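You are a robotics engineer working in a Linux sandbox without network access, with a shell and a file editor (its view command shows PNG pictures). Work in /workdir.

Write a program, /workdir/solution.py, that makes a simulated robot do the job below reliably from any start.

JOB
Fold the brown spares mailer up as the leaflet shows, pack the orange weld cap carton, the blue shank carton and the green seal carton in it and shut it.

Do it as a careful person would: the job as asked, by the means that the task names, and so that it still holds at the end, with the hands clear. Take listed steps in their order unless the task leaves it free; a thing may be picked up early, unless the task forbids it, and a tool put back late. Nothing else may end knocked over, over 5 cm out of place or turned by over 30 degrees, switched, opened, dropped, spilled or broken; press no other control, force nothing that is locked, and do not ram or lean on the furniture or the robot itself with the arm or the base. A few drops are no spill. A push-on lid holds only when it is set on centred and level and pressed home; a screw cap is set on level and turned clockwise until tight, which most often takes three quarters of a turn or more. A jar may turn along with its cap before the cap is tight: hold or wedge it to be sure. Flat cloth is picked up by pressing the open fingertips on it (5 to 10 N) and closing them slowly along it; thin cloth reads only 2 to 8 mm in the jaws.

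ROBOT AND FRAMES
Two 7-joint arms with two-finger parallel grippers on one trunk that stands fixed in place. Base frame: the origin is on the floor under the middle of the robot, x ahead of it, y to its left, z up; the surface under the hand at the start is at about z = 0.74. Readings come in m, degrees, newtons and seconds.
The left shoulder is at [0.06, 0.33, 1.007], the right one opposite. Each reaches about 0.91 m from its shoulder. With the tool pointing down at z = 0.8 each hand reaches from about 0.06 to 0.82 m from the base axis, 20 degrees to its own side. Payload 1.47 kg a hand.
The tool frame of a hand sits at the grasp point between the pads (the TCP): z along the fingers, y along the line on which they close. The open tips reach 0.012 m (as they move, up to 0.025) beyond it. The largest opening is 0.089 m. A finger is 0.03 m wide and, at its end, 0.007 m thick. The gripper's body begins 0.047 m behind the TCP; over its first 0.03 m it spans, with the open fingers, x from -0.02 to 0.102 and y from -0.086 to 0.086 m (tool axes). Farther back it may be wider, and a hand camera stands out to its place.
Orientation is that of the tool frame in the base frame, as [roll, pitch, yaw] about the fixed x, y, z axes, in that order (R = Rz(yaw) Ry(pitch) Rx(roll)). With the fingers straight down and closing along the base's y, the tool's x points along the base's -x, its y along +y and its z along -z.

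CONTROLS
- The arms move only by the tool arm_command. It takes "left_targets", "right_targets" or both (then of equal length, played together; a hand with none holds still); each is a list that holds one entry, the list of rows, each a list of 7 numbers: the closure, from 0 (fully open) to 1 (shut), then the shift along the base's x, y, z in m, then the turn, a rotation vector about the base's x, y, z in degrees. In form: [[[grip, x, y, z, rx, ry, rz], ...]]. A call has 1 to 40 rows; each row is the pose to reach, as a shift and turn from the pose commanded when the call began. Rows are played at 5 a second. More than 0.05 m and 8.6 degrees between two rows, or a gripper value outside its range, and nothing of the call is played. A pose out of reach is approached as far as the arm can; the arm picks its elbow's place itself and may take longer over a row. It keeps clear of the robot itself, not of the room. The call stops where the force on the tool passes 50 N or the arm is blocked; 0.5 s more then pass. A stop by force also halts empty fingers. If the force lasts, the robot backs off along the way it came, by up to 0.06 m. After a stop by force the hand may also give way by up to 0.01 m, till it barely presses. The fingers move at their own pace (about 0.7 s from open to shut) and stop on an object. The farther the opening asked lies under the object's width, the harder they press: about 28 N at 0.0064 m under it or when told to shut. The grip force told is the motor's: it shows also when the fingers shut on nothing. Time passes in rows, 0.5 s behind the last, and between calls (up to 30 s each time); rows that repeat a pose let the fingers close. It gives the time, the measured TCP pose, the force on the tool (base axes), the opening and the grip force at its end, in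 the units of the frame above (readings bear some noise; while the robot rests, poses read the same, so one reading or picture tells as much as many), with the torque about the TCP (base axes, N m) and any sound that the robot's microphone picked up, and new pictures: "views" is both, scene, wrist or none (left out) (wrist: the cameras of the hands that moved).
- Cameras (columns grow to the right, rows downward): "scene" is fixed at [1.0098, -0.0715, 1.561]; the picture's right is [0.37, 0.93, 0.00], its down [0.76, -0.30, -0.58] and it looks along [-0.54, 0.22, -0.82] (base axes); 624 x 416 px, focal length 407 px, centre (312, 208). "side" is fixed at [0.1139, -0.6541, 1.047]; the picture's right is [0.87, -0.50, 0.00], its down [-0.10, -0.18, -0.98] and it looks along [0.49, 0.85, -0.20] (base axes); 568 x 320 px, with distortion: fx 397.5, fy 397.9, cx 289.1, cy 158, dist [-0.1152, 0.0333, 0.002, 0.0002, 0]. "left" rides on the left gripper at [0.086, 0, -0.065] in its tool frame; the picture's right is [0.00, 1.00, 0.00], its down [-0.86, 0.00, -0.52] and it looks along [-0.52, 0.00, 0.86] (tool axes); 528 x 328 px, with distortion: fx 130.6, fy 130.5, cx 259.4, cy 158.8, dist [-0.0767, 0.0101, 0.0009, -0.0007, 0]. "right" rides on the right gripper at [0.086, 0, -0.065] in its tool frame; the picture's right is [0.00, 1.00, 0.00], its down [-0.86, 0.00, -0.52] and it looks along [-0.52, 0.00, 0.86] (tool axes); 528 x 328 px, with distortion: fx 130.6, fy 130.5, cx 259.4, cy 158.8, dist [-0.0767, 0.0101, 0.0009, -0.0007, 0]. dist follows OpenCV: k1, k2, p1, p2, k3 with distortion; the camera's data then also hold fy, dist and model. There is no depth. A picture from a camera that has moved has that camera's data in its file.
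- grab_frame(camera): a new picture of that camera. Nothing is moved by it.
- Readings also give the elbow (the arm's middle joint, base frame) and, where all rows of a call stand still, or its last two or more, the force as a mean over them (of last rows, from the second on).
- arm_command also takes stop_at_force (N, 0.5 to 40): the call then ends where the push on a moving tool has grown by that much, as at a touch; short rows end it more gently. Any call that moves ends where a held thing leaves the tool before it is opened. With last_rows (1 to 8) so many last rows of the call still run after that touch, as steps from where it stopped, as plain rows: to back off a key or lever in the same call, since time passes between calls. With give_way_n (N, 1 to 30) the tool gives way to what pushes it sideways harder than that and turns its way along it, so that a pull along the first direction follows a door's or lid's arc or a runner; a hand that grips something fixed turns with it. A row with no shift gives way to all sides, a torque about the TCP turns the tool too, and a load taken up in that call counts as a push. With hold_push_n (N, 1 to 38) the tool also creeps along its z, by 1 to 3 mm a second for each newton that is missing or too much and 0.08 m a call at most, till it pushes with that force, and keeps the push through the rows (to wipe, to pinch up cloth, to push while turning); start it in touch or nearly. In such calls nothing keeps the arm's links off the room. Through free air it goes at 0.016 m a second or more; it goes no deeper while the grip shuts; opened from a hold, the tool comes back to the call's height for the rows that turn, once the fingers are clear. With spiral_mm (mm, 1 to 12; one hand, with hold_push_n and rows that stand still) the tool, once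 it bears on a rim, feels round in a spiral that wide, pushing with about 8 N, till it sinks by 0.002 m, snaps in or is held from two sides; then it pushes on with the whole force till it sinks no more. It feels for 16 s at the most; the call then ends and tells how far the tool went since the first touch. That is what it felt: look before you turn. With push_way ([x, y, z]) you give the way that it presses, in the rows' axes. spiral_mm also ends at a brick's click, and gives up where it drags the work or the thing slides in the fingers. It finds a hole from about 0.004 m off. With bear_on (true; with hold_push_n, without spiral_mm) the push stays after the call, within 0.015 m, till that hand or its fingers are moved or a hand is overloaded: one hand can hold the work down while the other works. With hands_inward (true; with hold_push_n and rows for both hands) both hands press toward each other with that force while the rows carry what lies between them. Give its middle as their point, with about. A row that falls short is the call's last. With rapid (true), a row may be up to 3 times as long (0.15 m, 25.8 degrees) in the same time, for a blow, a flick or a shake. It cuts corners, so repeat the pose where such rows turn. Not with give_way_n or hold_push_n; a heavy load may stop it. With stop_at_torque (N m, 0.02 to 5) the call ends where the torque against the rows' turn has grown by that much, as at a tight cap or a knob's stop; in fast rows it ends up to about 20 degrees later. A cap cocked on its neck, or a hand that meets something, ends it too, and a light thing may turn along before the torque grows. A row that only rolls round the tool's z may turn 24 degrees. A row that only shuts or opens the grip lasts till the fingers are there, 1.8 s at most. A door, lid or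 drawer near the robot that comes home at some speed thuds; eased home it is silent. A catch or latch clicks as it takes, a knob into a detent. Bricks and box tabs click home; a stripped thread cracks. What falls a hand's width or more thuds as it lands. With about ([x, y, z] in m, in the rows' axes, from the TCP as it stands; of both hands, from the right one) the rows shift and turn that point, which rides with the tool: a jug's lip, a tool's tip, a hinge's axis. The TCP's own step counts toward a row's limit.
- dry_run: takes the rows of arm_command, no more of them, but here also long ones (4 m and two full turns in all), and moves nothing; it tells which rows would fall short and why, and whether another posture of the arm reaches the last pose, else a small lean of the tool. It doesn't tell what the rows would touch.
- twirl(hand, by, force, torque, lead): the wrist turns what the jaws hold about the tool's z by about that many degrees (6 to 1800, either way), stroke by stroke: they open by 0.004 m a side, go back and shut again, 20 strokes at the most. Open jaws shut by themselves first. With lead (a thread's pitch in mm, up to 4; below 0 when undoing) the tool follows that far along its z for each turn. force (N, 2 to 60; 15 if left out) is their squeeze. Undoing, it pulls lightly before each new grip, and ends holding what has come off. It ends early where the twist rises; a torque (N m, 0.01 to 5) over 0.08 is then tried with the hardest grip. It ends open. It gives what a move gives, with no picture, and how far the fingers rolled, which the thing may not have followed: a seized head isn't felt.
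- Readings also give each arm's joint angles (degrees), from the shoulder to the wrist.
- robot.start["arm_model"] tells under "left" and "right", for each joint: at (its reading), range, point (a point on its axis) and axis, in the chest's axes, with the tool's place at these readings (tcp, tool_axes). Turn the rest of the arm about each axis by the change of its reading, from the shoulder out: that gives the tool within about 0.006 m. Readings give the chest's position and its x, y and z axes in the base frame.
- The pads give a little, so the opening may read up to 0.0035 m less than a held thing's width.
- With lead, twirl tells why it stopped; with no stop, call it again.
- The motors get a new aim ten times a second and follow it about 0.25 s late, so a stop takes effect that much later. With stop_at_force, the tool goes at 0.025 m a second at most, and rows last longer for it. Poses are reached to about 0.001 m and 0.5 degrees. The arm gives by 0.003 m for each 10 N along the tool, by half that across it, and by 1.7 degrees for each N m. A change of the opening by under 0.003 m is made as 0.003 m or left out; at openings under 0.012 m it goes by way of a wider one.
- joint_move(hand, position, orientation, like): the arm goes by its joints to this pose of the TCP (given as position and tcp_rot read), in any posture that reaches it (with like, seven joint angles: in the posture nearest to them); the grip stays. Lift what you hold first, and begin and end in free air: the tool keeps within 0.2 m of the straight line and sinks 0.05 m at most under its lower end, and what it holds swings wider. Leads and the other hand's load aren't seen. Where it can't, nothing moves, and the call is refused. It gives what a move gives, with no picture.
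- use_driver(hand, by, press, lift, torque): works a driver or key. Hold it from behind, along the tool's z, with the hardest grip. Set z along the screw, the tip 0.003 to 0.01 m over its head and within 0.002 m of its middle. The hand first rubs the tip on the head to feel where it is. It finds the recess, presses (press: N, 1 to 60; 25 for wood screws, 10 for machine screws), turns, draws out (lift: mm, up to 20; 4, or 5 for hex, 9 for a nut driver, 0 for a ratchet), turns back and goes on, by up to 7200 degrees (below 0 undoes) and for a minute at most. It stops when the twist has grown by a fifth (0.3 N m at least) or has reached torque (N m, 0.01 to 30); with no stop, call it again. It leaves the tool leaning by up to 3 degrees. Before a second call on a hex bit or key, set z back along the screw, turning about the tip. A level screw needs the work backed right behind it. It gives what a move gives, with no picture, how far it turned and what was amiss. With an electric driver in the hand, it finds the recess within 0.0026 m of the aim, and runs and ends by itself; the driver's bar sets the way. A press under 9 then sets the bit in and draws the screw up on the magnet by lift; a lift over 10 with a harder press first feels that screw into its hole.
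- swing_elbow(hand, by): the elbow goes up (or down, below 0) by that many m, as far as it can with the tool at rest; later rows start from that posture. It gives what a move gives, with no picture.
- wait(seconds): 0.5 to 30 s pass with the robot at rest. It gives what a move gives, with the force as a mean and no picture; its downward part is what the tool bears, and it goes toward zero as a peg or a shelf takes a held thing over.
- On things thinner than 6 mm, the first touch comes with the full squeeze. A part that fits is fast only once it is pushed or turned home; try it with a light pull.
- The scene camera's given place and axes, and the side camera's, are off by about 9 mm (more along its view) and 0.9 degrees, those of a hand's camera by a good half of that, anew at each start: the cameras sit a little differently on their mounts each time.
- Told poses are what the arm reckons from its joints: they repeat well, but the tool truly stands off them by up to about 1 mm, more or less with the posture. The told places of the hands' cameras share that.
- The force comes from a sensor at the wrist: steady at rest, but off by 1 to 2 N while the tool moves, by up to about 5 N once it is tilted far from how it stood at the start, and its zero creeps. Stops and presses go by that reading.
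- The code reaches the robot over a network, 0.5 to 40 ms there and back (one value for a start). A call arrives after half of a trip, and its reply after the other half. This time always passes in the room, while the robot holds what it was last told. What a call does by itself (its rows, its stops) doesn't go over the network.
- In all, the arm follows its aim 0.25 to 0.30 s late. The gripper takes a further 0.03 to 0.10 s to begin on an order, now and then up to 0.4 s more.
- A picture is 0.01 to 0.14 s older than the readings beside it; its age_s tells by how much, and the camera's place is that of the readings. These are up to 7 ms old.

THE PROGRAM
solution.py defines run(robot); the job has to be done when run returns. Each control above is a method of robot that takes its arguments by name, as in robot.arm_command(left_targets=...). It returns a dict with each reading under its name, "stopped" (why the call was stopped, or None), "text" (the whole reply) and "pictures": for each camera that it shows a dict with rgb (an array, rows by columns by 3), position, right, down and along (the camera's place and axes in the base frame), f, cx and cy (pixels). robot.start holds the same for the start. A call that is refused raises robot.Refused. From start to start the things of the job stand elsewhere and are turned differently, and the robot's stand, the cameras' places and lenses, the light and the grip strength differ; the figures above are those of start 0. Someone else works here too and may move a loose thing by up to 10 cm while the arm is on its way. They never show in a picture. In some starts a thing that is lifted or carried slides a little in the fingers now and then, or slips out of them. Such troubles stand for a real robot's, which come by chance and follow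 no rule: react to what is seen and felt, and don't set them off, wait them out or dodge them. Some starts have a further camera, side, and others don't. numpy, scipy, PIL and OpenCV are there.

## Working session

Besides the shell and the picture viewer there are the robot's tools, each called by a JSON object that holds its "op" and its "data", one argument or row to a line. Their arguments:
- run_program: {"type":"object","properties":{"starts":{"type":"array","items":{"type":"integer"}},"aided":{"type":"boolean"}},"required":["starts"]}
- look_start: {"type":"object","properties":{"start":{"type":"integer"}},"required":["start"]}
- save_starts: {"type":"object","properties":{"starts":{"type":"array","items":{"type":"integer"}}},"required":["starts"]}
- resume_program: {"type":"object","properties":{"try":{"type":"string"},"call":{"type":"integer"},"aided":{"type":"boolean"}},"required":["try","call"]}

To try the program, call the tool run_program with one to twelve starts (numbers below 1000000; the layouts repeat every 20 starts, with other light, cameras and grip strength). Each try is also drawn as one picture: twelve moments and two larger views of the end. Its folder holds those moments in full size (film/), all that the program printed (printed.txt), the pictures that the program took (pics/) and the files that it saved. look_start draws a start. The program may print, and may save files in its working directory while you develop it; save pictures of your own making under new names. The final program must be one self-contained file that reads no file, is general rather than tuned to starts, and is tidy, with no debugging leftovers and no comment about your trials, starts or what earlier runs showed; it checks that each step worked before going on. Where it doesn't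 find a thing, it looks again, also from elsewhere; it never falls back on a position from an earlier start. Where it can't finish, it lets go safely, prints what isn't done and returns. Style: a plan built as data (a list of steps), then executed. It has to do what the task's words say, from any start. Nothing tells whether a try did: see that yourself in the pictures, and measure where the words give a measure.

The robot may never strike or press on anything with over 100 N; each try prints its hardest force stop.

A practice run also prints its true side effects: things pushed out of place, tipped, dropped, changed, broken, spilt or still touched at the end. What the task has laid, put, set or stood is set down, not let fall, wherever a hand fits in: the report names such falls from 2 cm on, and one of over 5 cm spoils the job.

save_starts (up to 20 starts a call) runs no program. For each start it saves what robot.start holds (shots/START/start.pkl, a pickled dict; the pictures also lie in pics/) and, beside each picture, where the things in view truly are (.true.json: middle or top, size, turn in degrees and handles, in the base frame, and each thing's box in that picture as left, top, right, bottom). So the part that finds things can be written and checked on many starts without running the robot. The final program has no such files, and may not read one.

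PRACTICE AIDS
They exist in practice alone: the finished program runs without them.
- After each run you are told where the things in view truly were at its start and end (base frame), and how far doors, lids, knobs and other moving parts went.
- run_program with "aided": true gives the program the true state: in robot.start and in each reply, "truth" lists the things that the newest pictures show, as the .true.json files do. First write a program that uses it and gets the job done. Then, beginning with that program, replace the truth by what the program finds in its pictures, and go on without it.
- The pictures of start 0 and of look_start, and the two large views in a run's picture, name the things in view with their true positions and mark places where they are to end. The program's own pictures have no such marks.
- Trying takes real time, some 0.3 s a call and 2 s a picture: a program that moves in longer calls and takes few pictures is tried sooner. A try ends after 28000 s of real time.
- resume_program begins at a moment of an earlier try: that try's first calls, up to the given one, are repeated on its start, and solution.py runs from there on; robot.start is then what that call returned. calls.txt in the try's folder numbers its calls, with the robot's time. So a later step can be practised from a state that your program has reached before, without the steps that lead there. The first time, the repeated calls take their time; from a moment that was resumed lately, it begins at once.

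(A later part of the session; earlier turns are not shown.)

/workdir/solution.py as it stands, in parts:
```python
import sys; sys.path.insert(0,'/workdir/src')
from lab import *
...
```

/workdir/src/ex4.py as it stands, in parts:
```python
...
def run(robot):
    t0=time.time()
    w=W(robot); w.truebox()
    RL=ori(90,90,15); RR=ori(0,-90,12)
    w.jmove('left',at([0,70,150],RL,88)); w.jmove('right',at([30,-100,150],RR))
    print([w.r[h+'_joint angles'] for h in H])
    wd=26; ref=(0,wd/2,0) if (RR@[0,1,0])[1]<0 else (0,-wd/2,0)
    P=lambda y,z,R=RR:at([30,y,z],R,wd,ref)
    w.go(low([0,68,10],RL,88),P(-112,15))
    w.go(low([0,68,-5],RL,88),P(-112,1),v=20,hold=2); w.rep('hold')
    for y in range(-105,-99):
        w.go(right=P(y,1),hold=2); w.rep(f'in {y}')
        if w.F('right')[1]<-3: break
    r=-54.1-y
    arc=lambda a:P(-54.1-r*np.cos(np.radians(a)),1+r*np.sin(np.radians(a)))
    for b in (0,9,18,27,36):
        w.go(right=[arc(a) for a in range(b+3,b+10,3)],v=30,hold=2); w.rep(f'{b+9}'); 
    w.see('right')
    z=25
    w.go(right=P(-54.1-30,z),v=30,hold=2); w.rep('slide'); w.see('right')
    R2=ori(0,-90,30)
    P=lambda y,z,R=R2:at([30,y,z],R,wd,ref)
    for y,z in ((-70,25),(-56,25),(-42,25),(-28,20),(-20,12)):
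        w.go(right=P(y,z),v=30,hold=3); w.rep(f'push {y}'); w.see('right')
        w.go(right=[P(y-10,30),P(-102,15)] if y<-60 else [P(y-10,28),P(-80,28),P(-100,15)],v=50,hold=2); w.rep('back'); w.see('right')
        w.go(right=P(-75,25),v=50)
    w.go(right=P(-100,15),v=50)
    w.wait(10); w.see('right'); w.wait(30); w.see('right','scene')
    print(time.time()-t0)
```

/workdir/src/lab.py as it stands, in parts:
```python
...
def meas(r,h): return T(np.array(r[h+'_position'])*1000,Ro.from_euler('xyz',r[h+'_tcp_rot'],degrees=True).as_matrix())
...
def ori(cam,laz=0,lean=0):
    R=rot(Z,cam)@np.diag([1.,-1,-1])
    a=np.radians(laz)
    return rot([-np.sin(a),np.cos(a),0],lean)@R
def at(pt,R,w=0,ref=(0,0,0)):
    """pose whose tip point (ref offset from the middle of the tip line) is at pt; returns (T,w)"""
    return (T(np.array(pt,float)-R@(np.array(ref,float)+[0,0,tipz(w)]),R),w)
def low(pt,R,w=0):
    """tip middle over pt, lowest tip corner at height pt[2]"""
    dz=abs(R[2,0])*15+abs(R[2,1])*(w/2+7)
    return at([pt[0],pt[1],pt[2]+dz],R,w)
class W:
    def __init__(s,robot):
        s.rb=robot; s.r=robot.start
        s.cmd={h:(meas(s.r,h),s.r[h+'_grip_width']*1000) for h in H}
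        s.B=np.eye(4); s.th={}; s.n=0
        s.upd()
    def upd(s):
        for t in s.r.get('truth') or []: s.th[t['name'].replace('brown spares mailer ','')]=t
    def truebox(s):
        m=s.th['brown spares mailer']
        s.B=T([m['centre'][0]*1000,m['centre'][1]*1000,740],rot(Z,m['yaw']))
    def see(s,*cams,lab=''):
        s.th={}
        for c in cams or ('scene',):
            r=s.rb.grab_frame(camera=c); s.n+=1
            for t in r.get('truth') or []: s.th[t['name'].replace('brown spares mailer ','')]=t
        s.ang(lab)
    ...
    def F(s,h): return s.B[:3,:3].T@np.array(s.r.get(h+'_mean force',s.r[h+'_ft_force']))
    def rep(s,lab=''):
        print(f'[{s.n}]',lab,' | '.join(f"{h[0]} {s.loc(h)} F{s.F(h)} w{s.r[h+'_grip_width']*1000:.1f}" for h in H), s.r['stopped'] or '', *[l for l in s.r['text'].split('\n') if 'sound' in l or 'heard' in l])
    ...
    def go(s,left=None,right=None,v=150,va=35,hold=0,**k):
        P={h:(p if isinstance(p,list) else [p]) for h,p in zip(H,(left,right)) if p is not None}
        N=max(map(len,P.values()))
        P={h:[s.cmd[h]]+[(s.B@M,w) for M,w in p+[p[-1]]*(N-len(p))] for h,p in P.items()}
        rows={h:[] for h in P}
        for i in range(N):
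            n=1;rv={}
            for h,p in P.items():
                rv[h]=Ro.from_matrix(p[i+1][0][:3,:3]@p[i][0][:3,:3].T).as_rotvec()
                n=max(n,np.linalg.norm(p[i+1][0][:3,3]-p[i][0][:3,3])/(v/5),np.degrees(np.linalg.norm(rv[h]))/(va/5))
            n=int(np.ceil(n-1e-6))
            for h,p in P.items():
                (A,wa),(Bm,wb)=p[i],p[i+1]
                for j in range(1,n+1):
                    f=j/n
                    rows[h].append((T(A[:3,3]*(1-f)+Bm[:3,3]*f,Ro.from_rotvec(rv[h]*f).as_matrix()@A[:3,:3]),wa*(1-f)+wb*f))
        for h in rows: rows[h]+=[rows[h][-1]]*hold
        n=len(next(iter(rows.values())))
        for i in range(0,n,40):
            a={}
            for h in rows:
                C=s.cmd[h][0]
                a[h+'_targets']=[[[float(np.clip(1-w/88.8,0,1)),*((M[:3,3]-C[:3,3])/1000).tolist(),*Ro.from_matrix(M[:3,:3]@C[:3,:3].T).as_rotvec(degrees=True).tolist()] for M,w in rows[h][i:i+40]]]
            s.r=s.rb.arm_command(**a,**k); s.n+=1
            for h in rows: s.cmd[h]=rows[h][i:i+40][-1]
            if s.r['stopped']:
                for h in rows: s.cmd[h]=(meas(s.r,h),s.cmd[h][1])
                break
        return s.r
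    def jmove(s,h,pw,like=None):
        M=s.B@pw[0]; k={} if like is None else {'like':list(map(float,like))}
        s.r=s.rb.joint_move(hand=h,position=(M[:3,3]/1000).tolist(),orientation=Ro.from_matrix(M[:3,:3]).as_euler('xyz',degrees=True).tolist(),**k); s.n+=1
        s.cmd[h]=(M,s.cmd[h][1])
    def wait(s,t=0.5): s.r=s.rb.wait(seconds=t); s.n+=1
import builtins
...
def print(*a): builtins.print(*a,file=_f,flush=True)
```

{"op": "run_program", "data": {
  "starts": [11],
  "aided": true
}}

```text
start 11: the program ran to its end; ended at 80 s after 59 calls; force stops 0; side effects: spares mailer lid is still touched; picture: runs/009_start11/film.png
truly, at the start (base frame, m): brown spares mailer middle [0.445, 0.05, 0.741], turned -99.0 degrees; orange weld cap carton middle [0.409, 0.374, 0.753], turned 71.0 degrees; brown spares mailer inside top [0.449, 0.05, 0.743], turned -99.0 degrees; blue shank carton middle [0.387, -0.355, 0.753], turned 2.0 degrees; green seal carton middle [0.615, 0.353, 0.75], turned -17.0 degrees; brown spares mailer right wall top middle [0.422, -0.096, 0.741], turned to 0.0 degrees (shut 90.0, open 0.0); brown spares mailer right inner wall middle [0.418, -0.124, 0.741], turned to 0.0 degrees (shut 90.0, open 0.0); brown spares mailer right outer wall middle [0.427, -0.067, 0.741], turned to -0.0 degrees (shut 90.0, open 0.0); brown spares mailer right back ear middle [0.505, -0.074, 0.741], turned to 0.0 degrees (shut 90.0, open 0.0); brown spares mailer right front ear middle [0.35, -0.049, 0.741], turned to -0.0 degrees (shut 90.0, open 0.0); brown spares mailer left inner wall middle [0.473, 0.224, 0.741], turned to 0.0 degrees (shut 90.0, open 0.0); brown spares mailer right lid wing middle [0.586, -0.074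, 0.741], turned to 0.0 degrees (shut 90.0, open 0.0); brown spares mailer left wall top middle [0.468, 0.196, 0.741], turned to 0.0 degrees (shut 90.0, open 0.0); brown spares mailer back wall middle [0.524, 0.038, 0.741], turned to -0.0 degrees (shut 90.0, open 0.0); brown spares mailer left back ear middle [0.54, 0.15, 0.741], turned to 0.0 degrees (shut 90.0, open 0.0); brown spares mailer left outer wall middle [0.464, 0.168, 0.741], turned to -0.0 degrees (shut 90.0, open 0.0)
truly, at the end (base frame, m): brown spares mailer middle [0.448, 0.048, 0.742], turned -99.0 degrees; orange weld cap carton middle [0.409, 0.374, 0.753], turned 71.0 degrees; brown spares mailer inside top [0.452, 0.048, 0.743], turned -99.0 degrees; blue shank carton middle [0.387, -0.355, 0.753], turned 2.0 degrees; green seal carton middle [0.615, 0.353, 0.75], turned -17.0 degrees; brown spares mailer lid middle [0.604, 0.024, 0.741], turned to 0.0 degrees (shut 90.0, open 0.0); brown spares mailer back wall middle [0.527, 0.036, 0.742], turned to -0.0 degrees (shut 90.0, open 0.0); brown spares mailer front wall middle [0.37, 0.06, 0.742], turned to 0.0 degrees (shut 90.0, open 0.0); brown spares mailer tuck flap middle [0.677, 0.012, 0.741], turned to 0.0 degrees (shut 90.0, open 0.0); brown spares mailer left lid wing middle [0.62, 0.123, 0.741], turned to 0.0 degrees (shut 90.0, open 0.0); brown spares mailer right lid wing middle [0.589, -0.075, 0.741], turned to 0.0 degrees (shut 90.0, open 0.0); brown spares mailer left back ear middle [0.543, 0.148, 0.742], turned to 0.0 degrees (shut 90.0, open 0.0); brown spares mailer right back ear middle [0.508, -0.076, 0.742], turned to 0.0 degrees (shut 90.0, open 0.0); brown spares mailer left front ear middle [0.388, 0.172, 0.742],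 turned to -0.0 degrees (shut 90.0, open 0.0); brown spares mailer right front ear middle [0.353, -0.052, 0.742], turned to -0.0 degrees (shut 90.0, open 0.0); brown spares mailer left outer wall middle [0.466, 0.166, 0.742], turned to -0.0 degrees (shut 90.0, open 0.0)
truly, parts that move: brown spares mailer right wall top turns from 90 (shut) to 0 (open) degrees: 0 at the start, 0 to 0 on the way, 0 at the end; brown spares mailer right inner wall turns from 90 (shut) to 0 (open) degrees: 0 at the start, 0 to 0 on the way, 0 at the end; brown spares mailer right outer wall turns from 90 (shut) to 0 (open) degrees: -0 at the start, -0 to -0 on the way, -0 at the end; brown spares mailer right back ear turns from 90 (shut) to 0 (open) degrees: 0 at the start, 0 to 0 on the way, 0 at the end; brown spares mailer right front ear turns from 90 (shut) to 0 (open) degrees: -0 at the start, -0 to -0 on the way, -0 at the end; brown spares mailer left inner wall turns from 90 (shut) to 0 (open) degrees: 0 at the start, 0 to 0 on the way, 0 at the end; brown spares mailer right lid wing turns from 90 (shut) to 0 (open) degrees: 0 at the start, 0 to 0 on the way, 0 at the end; brown spares mailer left wall top turns from 90 (shut) to 0 (open) degrees: 0 at the start, 0 to 0 on the way, 0 at the end
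```

```bash
cd /workdir; ./L | sed 's/l \[.*| r/r/'
```

```text
[4] hold r [  30.  -100.8  162.4] F[-0.1 -0.1  0.2] w88.8 
PAD
[6] down r [ 30.1 -72.4   3.5] F[0.1 0.4 0.6] w79.7 
[7] in -106 r [ 29.8 -66.7   3.4] F[-0.1 -0.1  0.1] w79.7 
[8] in -105 r [ 29.8 -65.5   3.6] F[-0.3  0.2 -0.1] w79.7 
[9] in -104 r [ 30.6 -64.5   3.4] F[-0.5 -0.   0.5] w79.7 
[10] in -103 r [ 30.  -63.4   3.5] F[-0.3  0.2 -0.3] w79.7 
[11] in -102 r [ 30.1 -63.    3.3] F[-1.2 -0.7  1.4] w79.9 
[12] in -101 r [ 30.2 -62.3   3.5] F[ 0.3 -2.4  0.7] w80.5 
[13] in -100 r [ 30.4 -61.8   3.4] F[ 0.1 -3.7  0.9] w80.5 
[14] 3 r [ 30.3 -61.9   4.6] F[ 0.3 -3.  -0.5] w80.5 
[15] 6 r [ 31.  -61.4   7.6] F[ 0.3 -3.6 -0.5] w80.5 
[16] 9 r [ 30.6 -61.   10. ] F[ 0.9 -4.2 -0.4] w80.5 
[17] 12 r [ 30.7 -60.6  12. ] F[ 0.2 -4.1 -0.5] w80.5 
[18]  [0.448, 0.048, 0.745] -99.0 3 bw=1 lid=1
[22] down r [ 30.7 -72.3   3.5] F[-0.   0.2  0.7] w79.7 
[24] push r [ 30.3 -61.1   3.5] F[ 0.  -1.1  0.2] w80.5 
["right joints allow a turn about the tool's z of: [70.0, -320.0]", 'chest position: [-0.0003, 0.0, 1.0069]', 'chest axes: [[1.0, 0.0, 0.0003], [0.0, 1.0, 0.0], [-0.0003, 0.0, 1.0]]']
[25] up r [ 30.1 -60.9  13.2] F[ 0.9 -3.4 -0.2] w80.5 
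[26]  [0.448, 0.048, 0.746] -99.0 3 bw=1 lid=2
SIDE
[30] down r [  30.6 -126.1    0.2] F[-0.1  0.4  0.3] w0.0 
[31] in -106 r [  30.2 -119.5    0.3] F[-0.1  0.1 -0.2] w0.0 
[32] in -105 r [  30.2 -119.5    0.3] F[-0.   0.1 -0.2] w0.0 
[33] in -104 r [  30.5 -117.3    0.6] F[-0.  -0.   0.1] w0.0 
[34] in -103 r [  30.1 -116.4    0.6] F[-0.  -0.5  0.3] w0.0 
[35] in -102 r [  30.1 -116.4    0.6] F[-0.2 -0.8  0.2] w0.0 
[36] in -101 r [  30.1 -116.4    0.6] F[ 0.4 -4.1  1.4] w0.0 
[37] 3 r [  30.  -116.5    2.1] F[ 0.  -4.  -0.2] w0.0 
[38] 6 r [  30.2 -116.2    4.8] F[-0.1 -4.  -0.4] w0.0 
[39] 9 r [  30.3 -116.3    7.1] F[-0.2 -3.8 -0.2] w0.0 
[40] 12 r [  30.7 -116.     9. ] F[-0.4 -3.7 -0.4] w0.0 
[41]  [0.448, 0.048, 0.745] -99.0 3 bw=1 lid=2
[45] down r [  29.7 -125.5    0.3] F[ 0.  -0.   0.1] w0.0 
[47] push r [  30.2 -116.3    0.1] F[ 0.4 -1.7  0.7] w0.0 
["right joints allow a turn about the tool's z of: [160.0, -230.0]", 'chest position: [-0.0002, 0.0, 1.0069]', 'chest axes: [[1.0, 0.0, 0.0003], [0.0, 1.0, 0.0], [-0.0003, 0.0, 1.0]]']
[48] up r [  30.2 -116.3    9.1] F[ 0.3 -2.7 -0.1] w0.0 
[49]  [0.448, 0.048, 0.746] -99.0 3 bw=1 lid=2
[53] down r [  -0.1 -125.4    1.1] F[-0.1  0.3 -0.1] w80.5 
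[55] push r [  -0.1 -116.5    1.1] F[ 0.6 -1.8  0.5] w80.5 
["right joints allow a turn about the tool's z of: [150.0, -230.0]", 'chest position: [-0.0002, 0.0, 1.0069]', 'chest axes: [[1.0, 0.0, 0.0003], [0.0, 1.0, 0.0], [-0.0003, 0.0, 1.0]]']
[56] up r [  -0.1 -116.2   10.8] F[ 0.4 -3.2 -0.2] w80.5 
[57]  [0.448, 0.048, 0.746] -99.0 3 bw=1 lid=2
115.18321013450623
```

```bash
cd /workdir; cat > src/ex6.py <<'E'
import sys; sys.path.insert(0,'/workdir/src')
from lab import *
def run(robot):
    t0=time.time()
    w=W(robot); w.truebox()
    RL=ori(90,90,15); RR=ori(-90)
    w.jmove('left',at([0,70,150],RL,88)); w.jmove('right',at([25,-120,150],RR))
    w.go(low([0,45,10],RL,88))
    w.go(low([0,43,-6],RL,88),v=20,hold=2); w.rep('hold')
    P=lambda y,z,R=RR:at([25,y,z],R,0,(-15,0,0))
    w.go(right=P(-112,15),hold=2)
    w.go(right=P(-112,0),v=20,hold=2); w.rep('down')
    for y in range(-105,-97):
        w.go(right=P(y,0),hold=2); w.rep(f'in {y}')
        if w.F('right')[1]<-3: break
    r=-54.1-y
    arc=lambda a:P(-54.1-r*np.cos(np.radians(a)),r*np.sin(np.radians(a)))
    for b in (0,9,18,27,36):
        w.go(right=[arc(a) for a in range(b+3,b+10,3)],v=30,hold=2); w.rep(f'{b+9}'); 
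    w.see('right')
    z=25
    w.go(right=P(-54.1-30,z),v=30,hold=2); w.rep('slide'); w.see('right')
    R2=ori(-90,-90,25)
    P=lambda y,z,R=R2:at([25,y,z],R,0,(-15,0,0))
    for y,z in ((-70,28),(-56,28),(-42,28),(-28,22),(-20,14)):
        w.go(right=P(y,z),v=30,hold=3); w.rep(f'push {y}'); w.see('right')
        w.go(right=[P(y-10,30),P(-104,16)] if y<-60 else [P(y-10,28),P(-80,28),P(-104,16)],v=50,hold=2); w.rep('back'); w.see('right')
        w.go(right=P(-75,25),v=50)
    w.go(right=P(-100,16),v=50)
    w.wait(10); w.see('right'); w.wait(30); w.see('right','scene')
    print(time.time()-t0)
E
cp src/ex6.py solution.py
```

```text
(no output)
```

{"op": "run_program", "data": {
  "starts": [11],
  "aided": true
}}

```text
start 11: the program ran to its end; ended at 102 s after 49 calls; force stops 0; side effects: spares mailer is still touched; spares mailer back is still touched; picture: runs/010_start11/film.png
truly, at the start (base frame, m): brown spares mailer middle [0.445, 0.05, 0.741], turned -99.0 degrees; orange weld cap carton middle [0.409, 0.374, 0.753], turned 71.0 degrees; brown spares mailer inside top [0.449, 0.05, 0.743], turned -99.0 degrees; blue shank carton middle [0.387, -0.355, 0.753], turned 2.0 degrees; green seal carton middle [0.615, 0.353, 0.75], turned -17.0 degrees; brown spares mailer right wall top middle [0.422, -0.096, 0.741], turned to 0.0 degrees (shut 90.0, open 0.0); brown spares mailer right inner wall middle [0.418, -0.124, 0.741], turned to 0.0 degrees (shut 90.0, open 0.0); brown spares mailer right outer wall middle [0.427, -0.067, 0.741], turned to -0.0 degrees (shut 90.0, open 0.0); brown spares mailer right back ear middle [0.505, -0.074, 0.741], turned to 0.0 degrees (shut 90.0, open 0.0); brown spares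 mailer right front ear middle [0.35, -0.049, 0.741], turned to -0.0 degrees (shut 90.0, open 0.0); brown spares mailer left inner wall middle [0.473, 0.224, 0.741], turned to 0.0 degrees (shut 90.0, open 0.0); brown spares mailer right lid wing middle [0.586, -0.074, 0.741], turned to 0.0 degrees (shut 90.0, open 0.0); brown spares mailer left wall top middle [0.468, 0.196, 0.741], turned to 0.0 degrees (shut 90.0, open 0.0); brown spares mailer back wall middle [0.524, 0.038, 0.741], turned to -0.0 degrees (shut 90.0, open 0.0); brown spares mailer left back ear middle [0.54, 0.15, 0.741], turned to 0.0 degrees (shut 90.0, open 0.0); brown spares mailer left outer wall middle [0.464, 0.168, 0.741], turned to -0.0 degrees (shut 90.0, open 0.0)
truly, at the end (base frame, m): brown spares mailer middle [0.452, 0.048, 0.742], turned -98.0 degrees; orange weld cap carton middle [0.409, 0.374, 0.753], turned 71.0 degrees; brown spares mailer inside top [0.456, 0.047, 0.743], turned -98.0 degrees; blue shank carton middle [0.387, -0.355, 0.753], turned 2.0 degrees; green seal carton middle [0.615, 0.353, 0.75], turned -17.0 degrees; brown spares mailer back wall middle [0.531, 0.037, 0.741], turned to -0.0 degrees (shut 90.0, open 0.0); brown spares mailer front wall middle [0.374, 0.058, 0.742], turned to 0.1 degrees (shut 90.0, open 0.0); brown spares mailer right front ear middle [0.36, -0.054, 0.742], turned to -0.0 degrees (shut 90.0, open 0.0); brown spares mailer lid middle [0.608, 0.026, 0.742], turned to 0.3 degrees (shut 90.0, open 0.0); brown spares mailer left back ear middle [0.545, 0.149, 0.742], turned to 0.0 degrees (shut 90.0, open 0.0); brown spares mailer right back ear middle [0.515, -0.075, 0.742], turned to 0.0 degrees (shut 90.0, open 0.0); brown spares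 mailer left outer wall middle [0.468, 0.165, 0.742], turned to 0.4 degrees (shut 90.0, open 0.0); brown spares mailer right outer wall middle [0.436, -0.07, 0.742], turned to 0.5 degrees (shut 90.0, open 0.0); brown spares mailer left front ear middle [0.39, 0.17, 0.742], turned to -0.0 degrees (shut 90.0, open 0.0); brown spares mailer left lid wing middle [0.623, 0.126, 0.742], turned to 0.0 degrees (shut 90.0, open 0.0); brown spares mailer right lid wing middle [0.596, -0.073, 0.742], turned to 0.0 degrees (shut 90.0, open 0.0)
truly, parts that move: brown spares mailer right wall top turns from 90 (shut) to 0 (open) degrees: 0 at the start, 0 to 0 on the way, -0 at the end; brown spares mailer right inner wall turns from 90 (shut) to 0 (open) degrees: 0 at the start, 0 to 0 on the way, 0 at the end; brown spares mailer right outer wall turns from 90 (shut) to 0 (open) degrees: -0 at the start, -0 to 1.8 on the way, 0.5 at the end; brown spares mailer right back ear turns from 90 (shut) to 0 (open) degrees: 0 at the start, 0 to 0 on the way, 0 at the end; brown spares mailer right front ear turns from 90 (shut) to 0 (open) degrees: -0 at the start, -0.1 to -0 on the way, -0 at the end; brown spares mailer left inner wall turns from 90 (shut) to 0 (open) degrees: 0 at the start, 0 to 0 on the way, 0 at the end; brown spares mailer right lid wing turns from 90 (shut) to 0 (open) degrees: 0 at the start, 0 to 0 on the way, 0 at the end; brown spares mailer left wall top turns from 90 (shut) to 0 (open) degrees: 0 at the start, 0 to 0 on the way, -0 at the end
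```

```bash
cd /workdir; ./L | sed 's/l \[.*| r/r/'
```

```text
[4] hold r [  25.8 -119.8  162.9] F[ 0.1 -0.1 -0.1] w88.8 
[6] down r [  26.  -126.4    0.1] F[ 0.2 -0.1 -0.2] w0.0 
[7] in -105 r [  25.7 -119.3    0.2] F[ 0.1 -0.  -0.2] w0.0 
[8] in -104 r [  25.4 -118.4    0. ] F[-0.1 -0.8  0. ] w0.0 
[9] in -103 r [  25.4 -118.4    0. ] F[ 0.5 -2.6  0.5] w0.0 
[10] in -102 r [  25.7 -118.     0. ] F[ 0.1 -3.4  0.5] w0.0 
[11] 9 r [  26.1 -117.5    7.1] F[ 0.  -2.9 -0.2] w0.0 
[12] 18 r [  26.2 -116.8   14.3] F[ 0.7 -3.8 -0.4] w0.0 
[13] 27 r [  26.1 -115.6   20.9] F[ 0.7 -7.3 -0.4] w0.0 
[14] 36 r [  26.3 -112.4   26.7] F[ 1.5 -8.8  0.2] w0.0 
[15] 45 r [  26.6 -108.5   33. ] F[ 2.  -9.7  0.8] w0.0 
[16]  [0.453, 0.048, 0.751] -98.0 11 bw=11 fw=4 low=2 row=2
[17] slide r [ 25.3 -99.2  25. ] F[0.  0.  0.1] w0.0 
[18]  [0.453, 0.048, 0.742] -98.0 0 fw=1
[19] push -70 r [ 25.2 -83.8  21.2] F[-0.4  0.3 -0.4] w0.0 
[20]  [0.453, 0.048, 0.742] -98.0 0 fw=1
[21] back r [  25.5 -117.6    9.6] F[-0.3  0.2 -0.1] w0.0 
[22]  [0.453, 0.048, 0.742] -98.0 0 fw=1
[24] push -56 r [ 25.3 -69.6  21.7] F[-0.6  0.2 -0.4] w0.0 
[25]  [0.453, 0.048, 0.742] -98.0 0 fw=1
[26] back r [  25.4 -117.9    9.3] F[-0.8  0.  -0.2] w0.0 
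[27]  [0.453, 0.048, 0.742] -98.0 0 fw=1
[29] push -42 r [ 25.3 -56.3  21. ] F[-0.6  0.3 -0.1] w0.0 
[30]  [0.453, 0.048, 0.742] -98.0 0 fw=1
[31] back r [  25.7 -117.5    9.8] F[-0.6  0.1 -0. ] w0.0 
[32]  [0.453, 0.048, 0.742] -98.0 0 fw=1
[34] push -28 r [ 25.  -42.3  15.1] F[-0.7  0.1 -0.2] w0.0 
[35]  [0.453, 0.048, 0.742] -98.0 0 fw=1
[36] back r [  25.4 -118.    10. ] F[-0.5  0.1 -0.3] w0.0 
[37]  [0.453, 0.048, 0.742] -98.0 0 fw=1
[39] push -20 r [ 24.5 -34.1   9. ] F[-0.2 -1.1  2.7] w0.0 
[40]  [0.453, 0.048, 0.741] -98.0 0 
[41] back r [  25.6 -117.6    9.4] F[-0.5  0.2 -0.4] w0.0 
[42]  [0.453, 0.048, 0.742] -98.0 0 
[46]  [0.453, 0.048, 0.742] -98.0 0 
[49]  [0.452, 0.048, 0.742] -98.0 0 
136.5807077884674
```

```bash
cd /workdir; sed -i 's/RL=ori(90,90,15)/RL=ori(90,90,22)/; s/low(\[0,45,10\]/low([0,12,10]/; s/low(\[0,43,-6\]/low([0,10,-6]/; s/RR=ori(-90)$/RR=ori(-90)/' src/ex6.py; sed -i 's/(-20,14)/(-22,16)/' src/ex6.py; cp src/ex6.py solution.py
```

```text
(no output)
```

{"op": "run_program", "data": {
  "starts": [11],
  "aided": true
}}

```text
start 11: the program ran to its end; ended at 101 s after 49 calls; force stops 0; side effects: spares mailer is still touched; picture: runs/011_start11/film.png
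truly, at the start (base frame, m): brown spares mailer middle [0.445, 0.05, 0.741], turned -99.0 degrees; orange weld cap carton middle [0.409, 0.374, 0.753], turned 71.0 degrees; brown spares mailer inside top [0.449, 0.05, 0.743], turned -99.0 degrees; blue shank carton middle [0.387, -0.355, 0.753], turned 2.0 degrees; green seal carton middle [0.615, 0.353, 0.75], turned -17.0 degrees; brown spares mailer right wall top middle [0.422, -0.096, 0.741], turned to 0.0 degrees (shut 90.0, open 0.0); brown spares mailer right inner wall middle [0.418, -0.124, 0.741], turned to 0.0 degrees (shut 90.0, open 0.0); brown spares mailer right outer wall middle [0.427, -0.067, 0.741], turned to -0.0 degrees (shut 90.0, open 0.0); brown spares mailer right back ear middle [0.505, -0.074, 0.741], turned to 0.0 degrees (shut 90.0, open 0.0); brown spares mailer right front ear middle [0.35, -0.049, 0.741], turned to -0.0 degrees (shut 90.0, open 0.0); brown spares mailer left inner wall middle [0.473, 0.224, 0.741], turned to 0.0 degrees (shut 90.0, open 0.0); brown spares mailer right lid wing middle [0.586, -0.074, 0.741], turned to 0.0 degrees (shut 90.0, open 0.0); brown spares mailer left wall top middle [0.468, 0.196, 0.741], turned to 0.0 degrees (shut 90.0, open 0.0); brown spares mailer back wall middle [0.524, 0.038, 0.741], turned to -0.0 degrees (shut 90.0, open 0.0); brown spares mailer left back ear middle [0.54, 0.15, 0.741], turned to 0.0 degrees (shut 90.0, open 0.0); brown spares mailer left outer wall middle [0.464, 0.168, 0.741], turned to -0.0 degrees (shut 90.0, open 0.0)
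truly, at the end (base frame, m): brown spares mailer middle [0.446, 0.049, 0.741], turned -99.0 degrees; orange weld cap carton middle [0.409, 0.374, 0.753], turned 71.0 degrees; brown spares mailer inside top [0.45, 0.048, 0.743], turned -99.0 degrees; blue shank carton middle [0.387, -0.355, 0.753], turned 2.0 degrees; green seal carton middle [0.615, 0.353, 0.75], turned -17.0 degrees; brown spares mailer front wall middle [0.368, 0.061, 0.742], turned to 1.0 degrees (shut 90.0, open 0.0); brown spares mailer back wall middle [0.525, 0.037, 0.741], turned to 0.0 degrees (shut 90.0, open 0.0); brown spares mailer right front ear middle [0.352, -0.051, 0.742], turned to 0.0 degrees (shut 90.0, open 0.0); brown spares mailer right outer wall middle [0.428, -0.069, 0.741], turned to 0.0 degrees (shut 90.0, open 0.0); brown spares mailer left outer wall middle [0.464, 0.167, 0.742], turned to 0.0 degrees (shut 90.0, open 0.0); brown spares mailer right back ear middle [0.506, -0.075, 0.742], turned to 0.0 degrees (shut 90.0, open 0.0); brown spares mailer left back ear middle [0.541, 0.149, 0.742], turned to 0.0 degrees (shut 90.0, open 0.0); brown spares mailer lid middle [0.602, 0.025, 0.741], turned to -0.0 degrees (shut 90.0, open 0.0); brown spares mailer left front ear middle [0.386, 0.173, 0.742], turned to 0.0 degrees (shut 90.0, open 0.0); brown spares mailer right wall top middle [0.424, -0.097, 0.742], turned to -0.0 degrees (shut 90.0, open 0.0); brown spares mailer left wall top middle [0.469, 0.195, 0.742], turned to -0.0 degrees (shut 90.0, open 0.0)
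truly, parts that move: brown spares mailer right wall top turns from 90 (shut) to 0 (open) degrees: 0 at the start, 0 to 0 on the way, -0 at the end; brown spares mailer right inner wall turns from 90 (shut) to 0 (open) degrees: 0 at the start, 0 to 0 on the way, 0 at the end; brown spares mailer right outer wall turns from 90 (shut) to 0 (open) degrees: -0 at the start, -0 to -0 on the way, 0 at the end; brown spares mailer right back ear turns from 90 (shut) to 0 (open) degrees: 0 at the start, 0 to 0 on the way, 0 at the end; brown spares mailer right front ear turns from 90 (shut) to 0 (open) degrees: -0 at the start, -0 to -0 on the way, 0 at the end; brown spares mailer left inner wall turns from 90 (shut) to 0 (open) degrees: 0 at the start, 0 to 0 on the way, 0 at the end; brown spares mailer right lid wing turns from 90 (shut) to 0 (open) degrees: 0 at the start, 0 to 0 on the way, 0 at the end; brown spares mailer left wall top turns from 90 (shut) to 0 (open) degrees: 0 at the start, 0 to 0 on the way, -0 at the end
```

```bash
cd /workdir; ./L | sed 's/l \[.*| r/r/'
```

```text
[4] hold r [  25.2 -120.4  162.3] F[ 0.1 -0.  -0.1] w88.8 
[6] down r [  25.2 -127.     0. ] F[ 0.   0.1 -0.2] w0.0 
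[7] in -105 r [  25.  -120.3    0.3] F[ 0.2 -0.1 -0. ] w0.0 
[8] in -104 r [  24.6 -119.     0.2] F[ 0.1 -0.2  0. ] w0.0 
[9] in -103 r [  25.  -119.     0.3] F[-0.5 -1.7 -0.1] w0.0 
[10] in -102 r [  25.3 -118.7    0.4] F[-0.  -3.9  0.6] w0.0 
[11] 9 r [  24.7 -116.7    7.4] F[-0.2  0.1 -0.1] w0.0 
[12] 18 r [  25.  -114.9   14.9] F[-0.1  0.2 -0.1] w0.0 
[13] 27 r [  24.8 -112.2   21.9] F[-0.  -0.4 -0.4] w0.0 
[14] 36 r [  25.2 -108.4   28.1] F[ 0.1  0.1 -0.1] w0.0 
[15] 45 r [  25.4 -103.1   34. ] F[-0.  -0.   0.1] w0.0 
[16]  [0.446, 0.049, 0.741] -99.0 0 fw=1
[17] slide r [ 25.1 -99.4  25.4] F[0.  0.1 0. ] w0.0 
[18]  [0.446, 0.049, 0.741] -99.0 0 fw=1
[19] push -70 r [ 25.  -84.3  22. ] F[-0.5  0.3 -0.3] w0.0 
[20]  [0.446, 0.049, 0.741] -99.0 0 fw=1
[21] back r [  25.8 -117.9    9.7] F[-0.5  0.2 -0.2] w0.0 
[22]  [0.446, 0.049, 0.741] -99.0 0 fw=1
[24] push -56 r [ 25.4 -69.8  21.7] F[-0.4  0.  -0.3] w0.0 
[25]  [0.446, 0.049, 0.741] -99.0 0 fw=1
[26] back r [  25.4 -117.7    9.4] F[-0.5  0.  -0.1] w0.0 
[27]  [0.446, 0.049, 0.741] -99.0 0 fw=1
[29] push -42 r [ 25.2 -56.4  21.9] F[-0.5  0.1 -0.1] w0.0 
[30]  [0.446, 0.049, 0.741] -99.0 0 fw=1
[31] back r [  25.6 -118.3    9.4] F[-0.6  0.1 -0.4] w0.0 
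[32]  [0.446, 0.049, 0.741] -99.0 0 fw=1
[34] push -28 r [ 25.3 -41.8  15.7] F[-0.5  0.6 -0.1] w0.0 
[35]  [0.446, 0.049, 0.741] -99.0 0 fw=1
[36] back r [  25.3 -117.8    9.7] F[-0.7  0.3 -0.1] w0.0 
[37]  [0.446, 0.049, 0.741] -99.0 0 fw=1
[39] push -22 r [ 25.2 -36.    9.4] F[-0.7  0.3 -0. ] w0.0 
[40]  [0.446, 0.049, 0.741] -99.0 0 fw=1
[41] back r [  25.3 -118.2    9.5] F[-0.4  0.2 -0.4] w0.0 
[42]  [0.446, 0.049, 0.741] -99.0 0 fw=1
[46]  [0.446, 0.049, 0.741] -99.0 0 fw=1
[49]  [0.446, 0.049, 0.741] -99.0 0 fw=1
158.23602390289307
```

```bash
cd /workdir; python3 - <<'E'
s=open('src/lab.py').read()
s=s.replace("""        s.B=np.eye(4); s.th={}; s.n=0
        s.upd()
""","""        s.B=np.eye(4); s.th={}; s._n=0; s.hist={}
        s.upd()
        if resume:
            import glob
            s.hist=pickle.load(open(glob.glob(f'/workdir/runs/{resume[0]:03d}_*/hist.pkl')[0],'rb'))
            s._n=resume[1]; s.cmd,s.B=s.hist[resume[1]]
    def save(s):
        s.hist[s.n]=(dict(s.cmd),s.B); pickle.dump(s.hist,open('hist.pkl','wb'))
    @property
    def n(s): return s._n
    @n.setter
    def n(s,v): s._n=v; s.save()
""").replace("def __init__(s,robot):","def __init__(s,robot,resume=None):")
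s=s.replace("""s.cmd[h]=(meas(s.r,h),s.cmd[h][1])
                break
""","""s.cmd[h]=(meas(s.r,h),s.cmd[h][1])
                break
            if 'hold_push_n' in k:
                for h in rows: s.cmd[h]=(meas(s.r,h),s.cmd[h][1])
        s.save()
""").replace("""        s.cmd[h]=(M,s.cmd[h][1])
""","""        s.cmd[h]=(M,s.cmd[h][1]); s.save()
""")
open('src/lab.py','w').write(s)
E
cat > src/ex7.py <<'E'
import sys; sys.path.insert(0,'/workdir/src')
from lab import *
def run(robot):
    t0=time.time()
    w=W(robot); w.truebox()
    RL=ori(90,90,22); RR=ori(-90)
    w.jmove('left',at([0,70,150],RL,88)); w.jmove('right',at([25,-120,150],RR))
    w.go(low([0,12,10],RL,88))
    w.go(low([0,10,-8],RL,88),v=20,hold=2); w.rep('hold')
    P=lambda y,z,R=RR:at([25,y,z],R,0,(-15,0,0))
    w.go(right=P(-112,15),hold=2)
    w.go(right=P(-112,0),v=20,hold=2); w.rep('down')
    for y in range(-105,-97):
        w.go(right=P(y,0),hold=2); w.rep(f'in {y}')
        if w.F('right')[1]<-6: break
    r=-54.1-y
    arc=lambda a:P(-54.1-r*np.cos(np.radians(a)),r*np.sin(np.radians(a)))
    for b in (2,4,6,8,10,13,16,20,25,30,35,40,45,50):
        w.go(right=arc(b),v=30,hold=2); w.rep(f'{b}'); 
        if abs(w.F('right')[1])<0.5: break
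    w.see('right')
    print(time.time()-t0)
E
cp src/ex7.py solution.py
```

```text
(no output)
```

{"op": "run_program", "data": {
  "starts": [11],
  "aided": true
}}

```text
start 11: the program ran to its end; ended at 26 s after 18 calls; force stops 0; side effects: spares mailer is still touched; picture: runs/012_start11/film.png
truly, at the start (base frame, m): brown spares mailer middle [0.445, 0.05, 0.741], turned -99.0 degrees; orange weld cap carton middle [0.409, 0.374, 0.753], turned 71.0 degrees; brown spares mailer inside top [0.449, 0.05, 0.743], turned -99.0 degrees; blue shank carton middle [0.387, -0.355, 0.753], turned 2.0 degrees; green seal carton middle [0.615, 0.353, 0.75], turned -17.0 degrees; brown spares mailer right wall top middle [0.422, -0.096, 0.741], turned to 0.0 degrees (shut 90.0, open 0.0); brown spares mailer right inner wall middle [0.418, -0.124, 0.741], turned to 0.0 degrees (shut 90.0, open 0.0); brown spares mailer right outer wall middle [0.427, -0.067, 0.741], turned to -0.0 degrees (shut 90.0, open 0.0); brown spares mailer right back ear middle [0.505, -0.074, 0.741], turned to 0.0 degrees (shut 90.0, open 0.0); brown spares mailer right front ear middle [0.35, -0.049, 0.741], turned to -0.0 degrees (shut 90.0, open 0.0); brown spares mailer left inner wall middle [0.473, 0.224, 0.741], turned to 0.0 degrees (shut 90.0, open 0.0); brown spares mailer right lid wing middle [0.586, -0.074, 0.741], turned to 0.0 degrees (shut 90.0, open 0.0); brown spares mailer left wall top middle [0.468, 0.196, 0.741], turned to 0.0 degrees (shut 90.0, open 0.0); brown spares mailer back wall middle [0.524, 0.038, 0.741], turned to -0.0 degrees (shut 90.0, open 0.0); brown spares mailer left back ear middle [0.54, 0.15, 0.741], turned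 to 0.0 degrees (shut 90.0, open 0.0); brown spares mailer left outer wall middle [0.464, 0.168, 0.741], turned to -0.0 degrees (shut 90.0, open 0.0)
truly, at the end (base frame, m): brown spares mailer middle [0.448, 0.048, 0.741], turned -99.0 degrees; orange weld cap carton middle [0.409, 0.374, 0.753], turned 71.0 degrees; brown spares mailer inside top [0.452, 0.048, 0.743], turned -99.0 degrees; blue shank carton middle [0.387, -0.355, 0.753], turned 2.0 degrees; green seal carton middle [0.615, 0.353, 0.75], turned -17.0 degrees; brown spares mailer front wall middle [0.369, 0.06, 0.742], turned to 1.3 degrees (shut 90.0, open 0.0); brown spares mailer back wall middle [0.526, 0.037, 0.742], turned to 0.0 degrees (shut 90.0, open 0.0); brown spares mailer right front ear middle [0.353, -0.052, 0.742], turned to 0.0 degrees (shut 90.0, open 0.0); brown spares mailer right outer wall middle [0.43, -0.069, 0.742], turned to 0.0 degrees (shut 90.0, open 0.0); brown spares mailer left outer wall middle [0.465, 0.166, 0.742], turned to 0.0 degrees (shut 90.0, open 0.0); brown spares mailer right back ear middle [0.508, -0.075, 0.742], turned to 0.0 degrees (shut 90.0, open 0.0); brown spares mailer left back ear middle [0.542, 0.149, 0.742], turned to 0.0 degrees (shut 90.0, open 0.0); brown spares mailer lid middle [0.603, 0.025, 0.742], turned to 0.0 degrees (shut 90.0, open 0.0); brown spares mailer left front ear middle [0.387, 0.172, 0.742], turned to 0.0 degrees (shut 90.0, open 0.0); brown spares mailer right wall top middle [0.426, -0.098, 0.742], turned to -0.0 degrees (shut 90.0, open 0.0); brown spares mailer left wall top middle [0.469, 0.195, 0.742], turned to -0.0 degrees (shut 90.0, open 0.0)
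truly, parts that move: brown spares mailer right wall top turns from 90 (shut) to 0 (open) degrees: 0 at the start, 0 to 0 on the way, -0 at the end; brown spares mailer right inner wall turns from 90 (shut) to 0 (open) degrees: 0 at the start, 0 to 0 on the way, 0 at the end; brown spares mailer right outer wall turns from 90 (shut) to 0 (open) degrees: -0 at the start, -0 to -0 on the way, 0 at the end; brown spares mailer right back ear turns from 90 (shut) to 0 (open) degrees: 0 at the start, 0 to 0 on the way, 0 at the end; brown spares mailer right front ear turns from 90 (shut) to 0 (open) degrees: -0 at the start, -0 to -0 on the way, 0 at the end; brown spares mailer left inner wall turns from 90 (shut) to 0 (open) degrees: 0 at the start, 0 to 0 on the way, 0 at the end; brown spares mailer right lid wing turns from 90 (shut) to 0 (open) degrees: 0 at the start, 0 to 0 on the way, 0 at the end; brown spares mailer left wall top turns from 90 (shut) to 0 (open) degrees: 0 at the start, 0 to 0 on the way, -0 at the end
```

```bash
cd /workdir; ./L 
```

```text
[4] hold l [ 0.4 12.   8. ] F[-4.1 -4.7 19.9] w89.1 | r [  25.4 -120.3  162.3] F[ 0.1 -0.1 -0.1] w88.8 
[6] down l [ 0.6 12.   8. ] F[-3.9 -4.4 20.2] w89.1 | r [  25.5 -127.1    0.3] F[ 0.   0.1 -0.2] w0.0 
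[7] in -105 l [ 0.6 12.   8. ] F[-3.9 -4.5 20.2] w89.1 | r [  25.3 -120.2    0. ] F[ 0.3 -0.1  0.1] w0.0 
[8] in -104 l [ 0.6 12.   8. ] F[-3.8 -4.4 20.1] w89.1 | r [  24.8 -119.4    0.1] F[ 0.1 -0.4  0.1] w0.0 
[9] in -103 l [ 0.6 12.1  8. ] F[-3.7 -4.3 20.1] w89.1 | r [  25.2 -119.4    0.1] F[-0.4 -1.5 -0.1] w0.0 
[10] in -102 l [ 1.2 12.2  8.1] F[-2.9 -3.3 19.4] w89.1 | r [  25.5 -118.9    0.1] F[ 0.  -3.5  0.5] w0.0 
[11] in -101 l [ 1.2 12.3  8.1] F[-2.7 -3.  19.3] w89.1 | r [  25.5 -118.8    0.1] F[ 1.1 -5.   1.5] w0.0 
[12] in -100 l [ 1.3 12.6  8.1] F[-2.1 -2.1 18.8] w89.1 | r [  25.9 -117.8    0.2] F[ 0.3 -5.3  1.2] w0.0 
[13] in -99 l [ 1.4 12.7  8.1] F[-1.8 -1.9 18.6] w89.1 | r [  25.9 -117.7    0.2] F[ 0.2 -6.   1.6] w0.0 
[14] 2 l [ 1.4 13.1  8.2] F[-1.5 -1.4 18.4] w89.6 | r [  26.  -117.4    0.4] F[-0.3 -5.2  0. ] w0.0 
[15] 4 l [ 1.4 13.2  8.2] F[-1.4 -1.2 18.3] w89.6 | r [  25.8 -117.3    1.5] F[ 0.3 -6.  -0.7] w0.0 
[16] 6 l [ 1.5 13.6  8.2] F[-1.5 -1.2 18.4] w89.6 | r [  25.9 -117.1    3.1] F[ 0.5 -5.5 -1. ] w0.0 
[17] 8 l [ 1.7 13.9  7.9] F[-1.9 -1.6 18.7] w89.6 | r [  25.3 -113.9    6.2] F[-0.1  0.   0.1] w0.0 
[18]  [0.448, 0.048, 0.741] -99.0 0 fw=1
42.876463651657104
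```

```bash
cd /workdir; cat > src/ex7.py <<'E'
import sys; sys.path.insert(0,'/workdir/src')
from lab import *
def run(robot):
    t0=time.time()
    w=W(robot); w.truebox()
    RL=ori(180,180,20); RR=ori(0,-90,3.5)
    w.jmove('left',at([-60,0,150],RL,88)); w.jmove('right',at([35,-90,150],RR))
    w.go(low([-45,0,10],RL,88))
    w.go(low([-47,0,-9],RL,88),v=20,hold=2); w.rep('hold')
    wd=60; ref=(0,wd/2,0) if (RR@[0,1,0])[1]<0 else (0,-wd/2,0)
    P=lambda y,z,R=RR:at([35,y,z],R,wd,ref)
    w.go(right=P(-112,15),hold=2)
    w.go(right=P(-112,0),v=20,hold=2); w.rep('down')
    for y in range(-105,-97):
        w.go(right=P(y,0),hold=2); w.rep(f'in {y}')
        if w.F('right')[1]<-4: break
    r=-54.1-y
    arc=lambda a:P(-54.1-r*np.cos(np.radians(a)),r*np.sin(np.radians(a)))
    for b in (2,4,6,8,10,13,16,20,25,30,35,40,45,50):
        w.go(right=arc(b),v=30,hold=2); w.rep(f'{b}'); 
        if abs(w.F('right')[1])<0.5: break
    w.see('right')
    print(time.time()-t0)
E
cp src/ex7.py solution.py
```

```text
(no output)
```

{"op": "run_program", "data": {
  "starts": [11],
  "aided": true
}}

```text
start 11: the program ran to its end; ended at 34 s after 21 calls; force stops 0; side effects: spares mailer is still touched; picture: runs/013_start11/film.png
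truly, at the start (base frame, m): brown spares mailer middle [0.445, 0.05, 0.741], turned -99.0 degrees; orange weld cap carton middle [0.409, 0.374, 0.753], turned 71.0 degrees; brown spares mailer inside top [0.449, 0.05, 0.743], turned -99.0 degrees; blue shank carton middle [0.387, -0.355, 0.753], turned 2.0 degrees; green seal carton middle [0.615, 0.353, 0.75], turned -17.0 degrees; brown spares mailer right wall top middle [0.422, -0.096, 0.741], turned to 0.0 degrees (shut 90.0, open 0.0); brown spares mailer right inner wall middle [0.418, -0.124, 0.741], turned to 0.0 degrees (shut 90.0, open 0.0); brown spares mailer right outer wall middle [0.427, -0.067, 0.741], turned to -0.0 degrees (shut 90.0, open 0.0); brown spares mailer right back ear middle [0.505, -0.074, 0.741], turned to 0.0 degrees (shut 90.0, open 0.0); brown spares mailer right front ear middle [0.35, -0.049, 0.741], turned to -0.0 degrees (shut 90.0, open 0.0); brown spares mailer left inner wall middle [0.473, 0.224, 0.741], turned to 0.0 degrees (shut 90.0, open 0.0); brown spares mailer right lid wing middle [0.586, -0.074, 0.741], turned to 0.0 degrees (shut 90.0, open 0.0); brown spares mailer left wall top middle [0.468, 0.196, 0.741], turned to 0.0 degrees (shut 90.0, open 0.0); brown spares mailer back wall middle [0.524, 0.038, 0.741], turned to -0.0 degrees (shut 90.0, open 0.0); brown spares mailer left back ear middle [0.54, 0.15, 0.741], turned to 0.0 degrees (shut 90.0, open 0.0); brown spares mailer left outer wall middle [0.464, 0.168, 0.741], turned to -0.0 degrees (shut 90.0, open 0.0)
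truly, at the end (base frame, m): brown spares mailer middle [0.449, 0.05, 0.741], turned -98.0 degrees; orange weld cap carton middle [0.409, 0.374, 0.753], turned 71.0 degrees; brown spares mailer inside top [0.453, 0.05, 0.743], turned -98.0 degrees; blue shank carton middle [0.387, -0.355, 0.753], turned 2.0 degrees; green seal carton middle [0.615, 0.353, 0.75], turned -17.0 degrees; brown spares mailer front wall middle [0.37, 0.062, 0.742], turned to 0.7 degrees (shut 90.0, open 0.0); brown spares mailer left outer wall middle [0.466, 0.168, 0.742], turned to 0.0 degrees (shut 90.0, open 0.0); brown spares mailer right front ear middle [0.355, -0.05, 0.742], turned to 0.0 degrees (shut 90.0, open 0.0); brown spares mailer back wall middle [0.528, 0.039, 0.742], turned to 0.0 degrees (shut 90.0, open 0.0); brown spares mailer left wall top middle [0.47, 0.197, 0.742], turned to -0.0 degrees (shut 90.0, open 0.0); brown spares mailer left back ear middle [0.543, 0.151, 0.742], turned to 0.0 degrees (shut 90.0, open 0.0); brown spares mailer left front ear middle [0.388, 0.174, 0.742], turned to 0.0 degrees (shut 90.0, open 0.0); brown spares mailer right outer wall middle [0.432, -0.067, 0.742], turned to 0.0 degrees (shut 90.0, open 0.0); brown spares mailer left inner wall middle [0.474, 0.225, 0.742], turned to -0.0 degrees (shut 90.0, open 0.0); brown spares mailer right wall top middle [0.427, -0.096, 0.742], turned to -0.0 degrees (shut 90.0, open 0.0); brown spares mailer right inner wall middle [0.423, -0.124, 0.742], turned to -0.0 degrees (shut 90.0, open 0.0)
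truly, parts that move: brown spares mailer right wall top turns from 90 (shut) to 0 (open) degrees: 0 at the start, 0 to 0 on the way, -0 at the end; brown spares mailer right inner wall turns from 90 (shut) to 0 (open) degrees: 0 at the start, 0 to 0 on the way, -0 at the end; brown spares mailer right outer wall turns from 90 (shut) to 0 (open) degrees: -0 at the start, -0 to -0 on the way, 0 at the end; brown spares mailer right back ear turns from 90 (shut) to 0 (open) degrees: 0 at the start, 0 to 0 on the way, 0 at the end; brown spares mailer right front ear turns from 90 (shut) to 0 (open) degrees: -0 at the start, -0 to -0 on the way, 0 at the end; brown spares mailer left inner wall turns from 90 (shut) to 0 (open) degrees: 0 at the start, 0 to 0 on the way, -0 at the end; brown spares mailer right lid wing turns from 90 (shut) to 0 (open) degrees: 0 at the start, 0 to 0 on the way, 0 at the end; brown spares mailer left wall top turns from 90 (shut) to 0 (open) degrees: 0 at the start, 0 to 0 on the way, -0 at the end
```

```bash
cd /workdir; ./L 
```

```text
[4] hold l [-45.7   1.4   7.3] F[ 1.4 -6.8 22.7] w89.1 | r [ 34.8 -91.1 162.6] F[ 0.1  0.1 -0.1] w88.8 
[6] down l [-45.7   1.6   7.3] F[ 1.5 -6.3 22.6] w89.1 | r [ 35.4 -82.6   2.4] F[-0.3  0.1  0.1] w59.9 
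[7] in -105 l [-45.7   1.6   7.3] F[ 1.6 -6.2 22.5] w89.1 | r [ 35.  -75.3   2.4] F[-0.3 -0.6  2.1] w60.5 
[8] in -104 l [-45.7   1.7   7.3] F[ 1.6 -6.2 22.5] w89.1 | r [ 35.7 -75.2   2.3] F[-0.2 -0.3  0.4] w59.9 
[9] in -103 l [-45.7   1.7   7.3] F[ 1.6 -6.1 22.4] w89.1 | r [ 35.5 -73.6   2.3] F[-0.2 -1.1  2. ] w60.5 
[10] in -102 l [-45.7   1.8   7.3] F[ 1.6 -5.9 22.3] w89.1 | r [ 35.2 -73.2   2.5] F[ 0.5 -2.6  0.7] w60.8 
[11] in -101 l [-45.8   2.4   7. ] F[ 1.7 -4.7 21.6] w89.1 | r [ 35.4 -72.4   2.4] F[-0.  -3.   0.5] w60.8 
[12] in -100 l [-46.    2.8   7. ] F[ 1.7 -4.  21.3] w89.1 | r [ 35.5 -71.7   2.3] F[-0.  -3.5  0.8] w60.8 
[13] in -99 l [-46.4   3.2   7.2] F[ 1.6 -3.4 20.8] w89.6 | r [ 35.3 -70.7   2.4] F[ 1.  -3.9  1.2] w60.8 
[14] in -98 l [-46.4   3.2   7.2] F[ 1.6 -3.4 20.8] w89.6 | r [ 35.4 -70.6   2.4] F[ 0.2 -4.2  1.2] w60.8 
[15] 2 l [-46.4   3.2   7.2] F[ 1.6 -3.5 20.8] w89.6 | r [ 35.4 -70.6   2.6] F[-0.2 -3.8 -0.2] w60.8 
[16] 4 l [-46.6   3.5   7.1] F[ 1.5 -3.2 20.5] w89.6 | r [ 35.3 -70.    4.3] F[ 0.2 -3.4 -0.7] w60.8 
[17] 6 l [-46.6   3.5   7.1] F[ 1.5 -3.2 20.5] w89.6 | r [ 35.5 -69.7   5.2] F[-0.6 -3.3 -1.2] w60.8 
[18] 8 l [-46.6   3.5   7.1] F[ 1.4 -3.2 20.5] w89.6 | r [ 35.6 -69.6   6.6] F[ 0.3 -3.7 -1.1] w60.8 
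[19] 10 l [-46.6   3.5   7.1] F[ 1.5 -3.2 20.5] w89.6 | r [ 35.  -67.2   9.6] F[-0.2 -0.5 -0.3] w59.9 
[20] 13 l [-46.6   3.5   7.1] F[ 1.5 -3.2 20.5] w89.6 | r [ 35.4 -67.4  12. ] F[-0.1 -0.1 -0.1] w59.9 
[21]  [0.449, 0.05, 0.741] -98.0 0 fw=1
41.105390548706055
```

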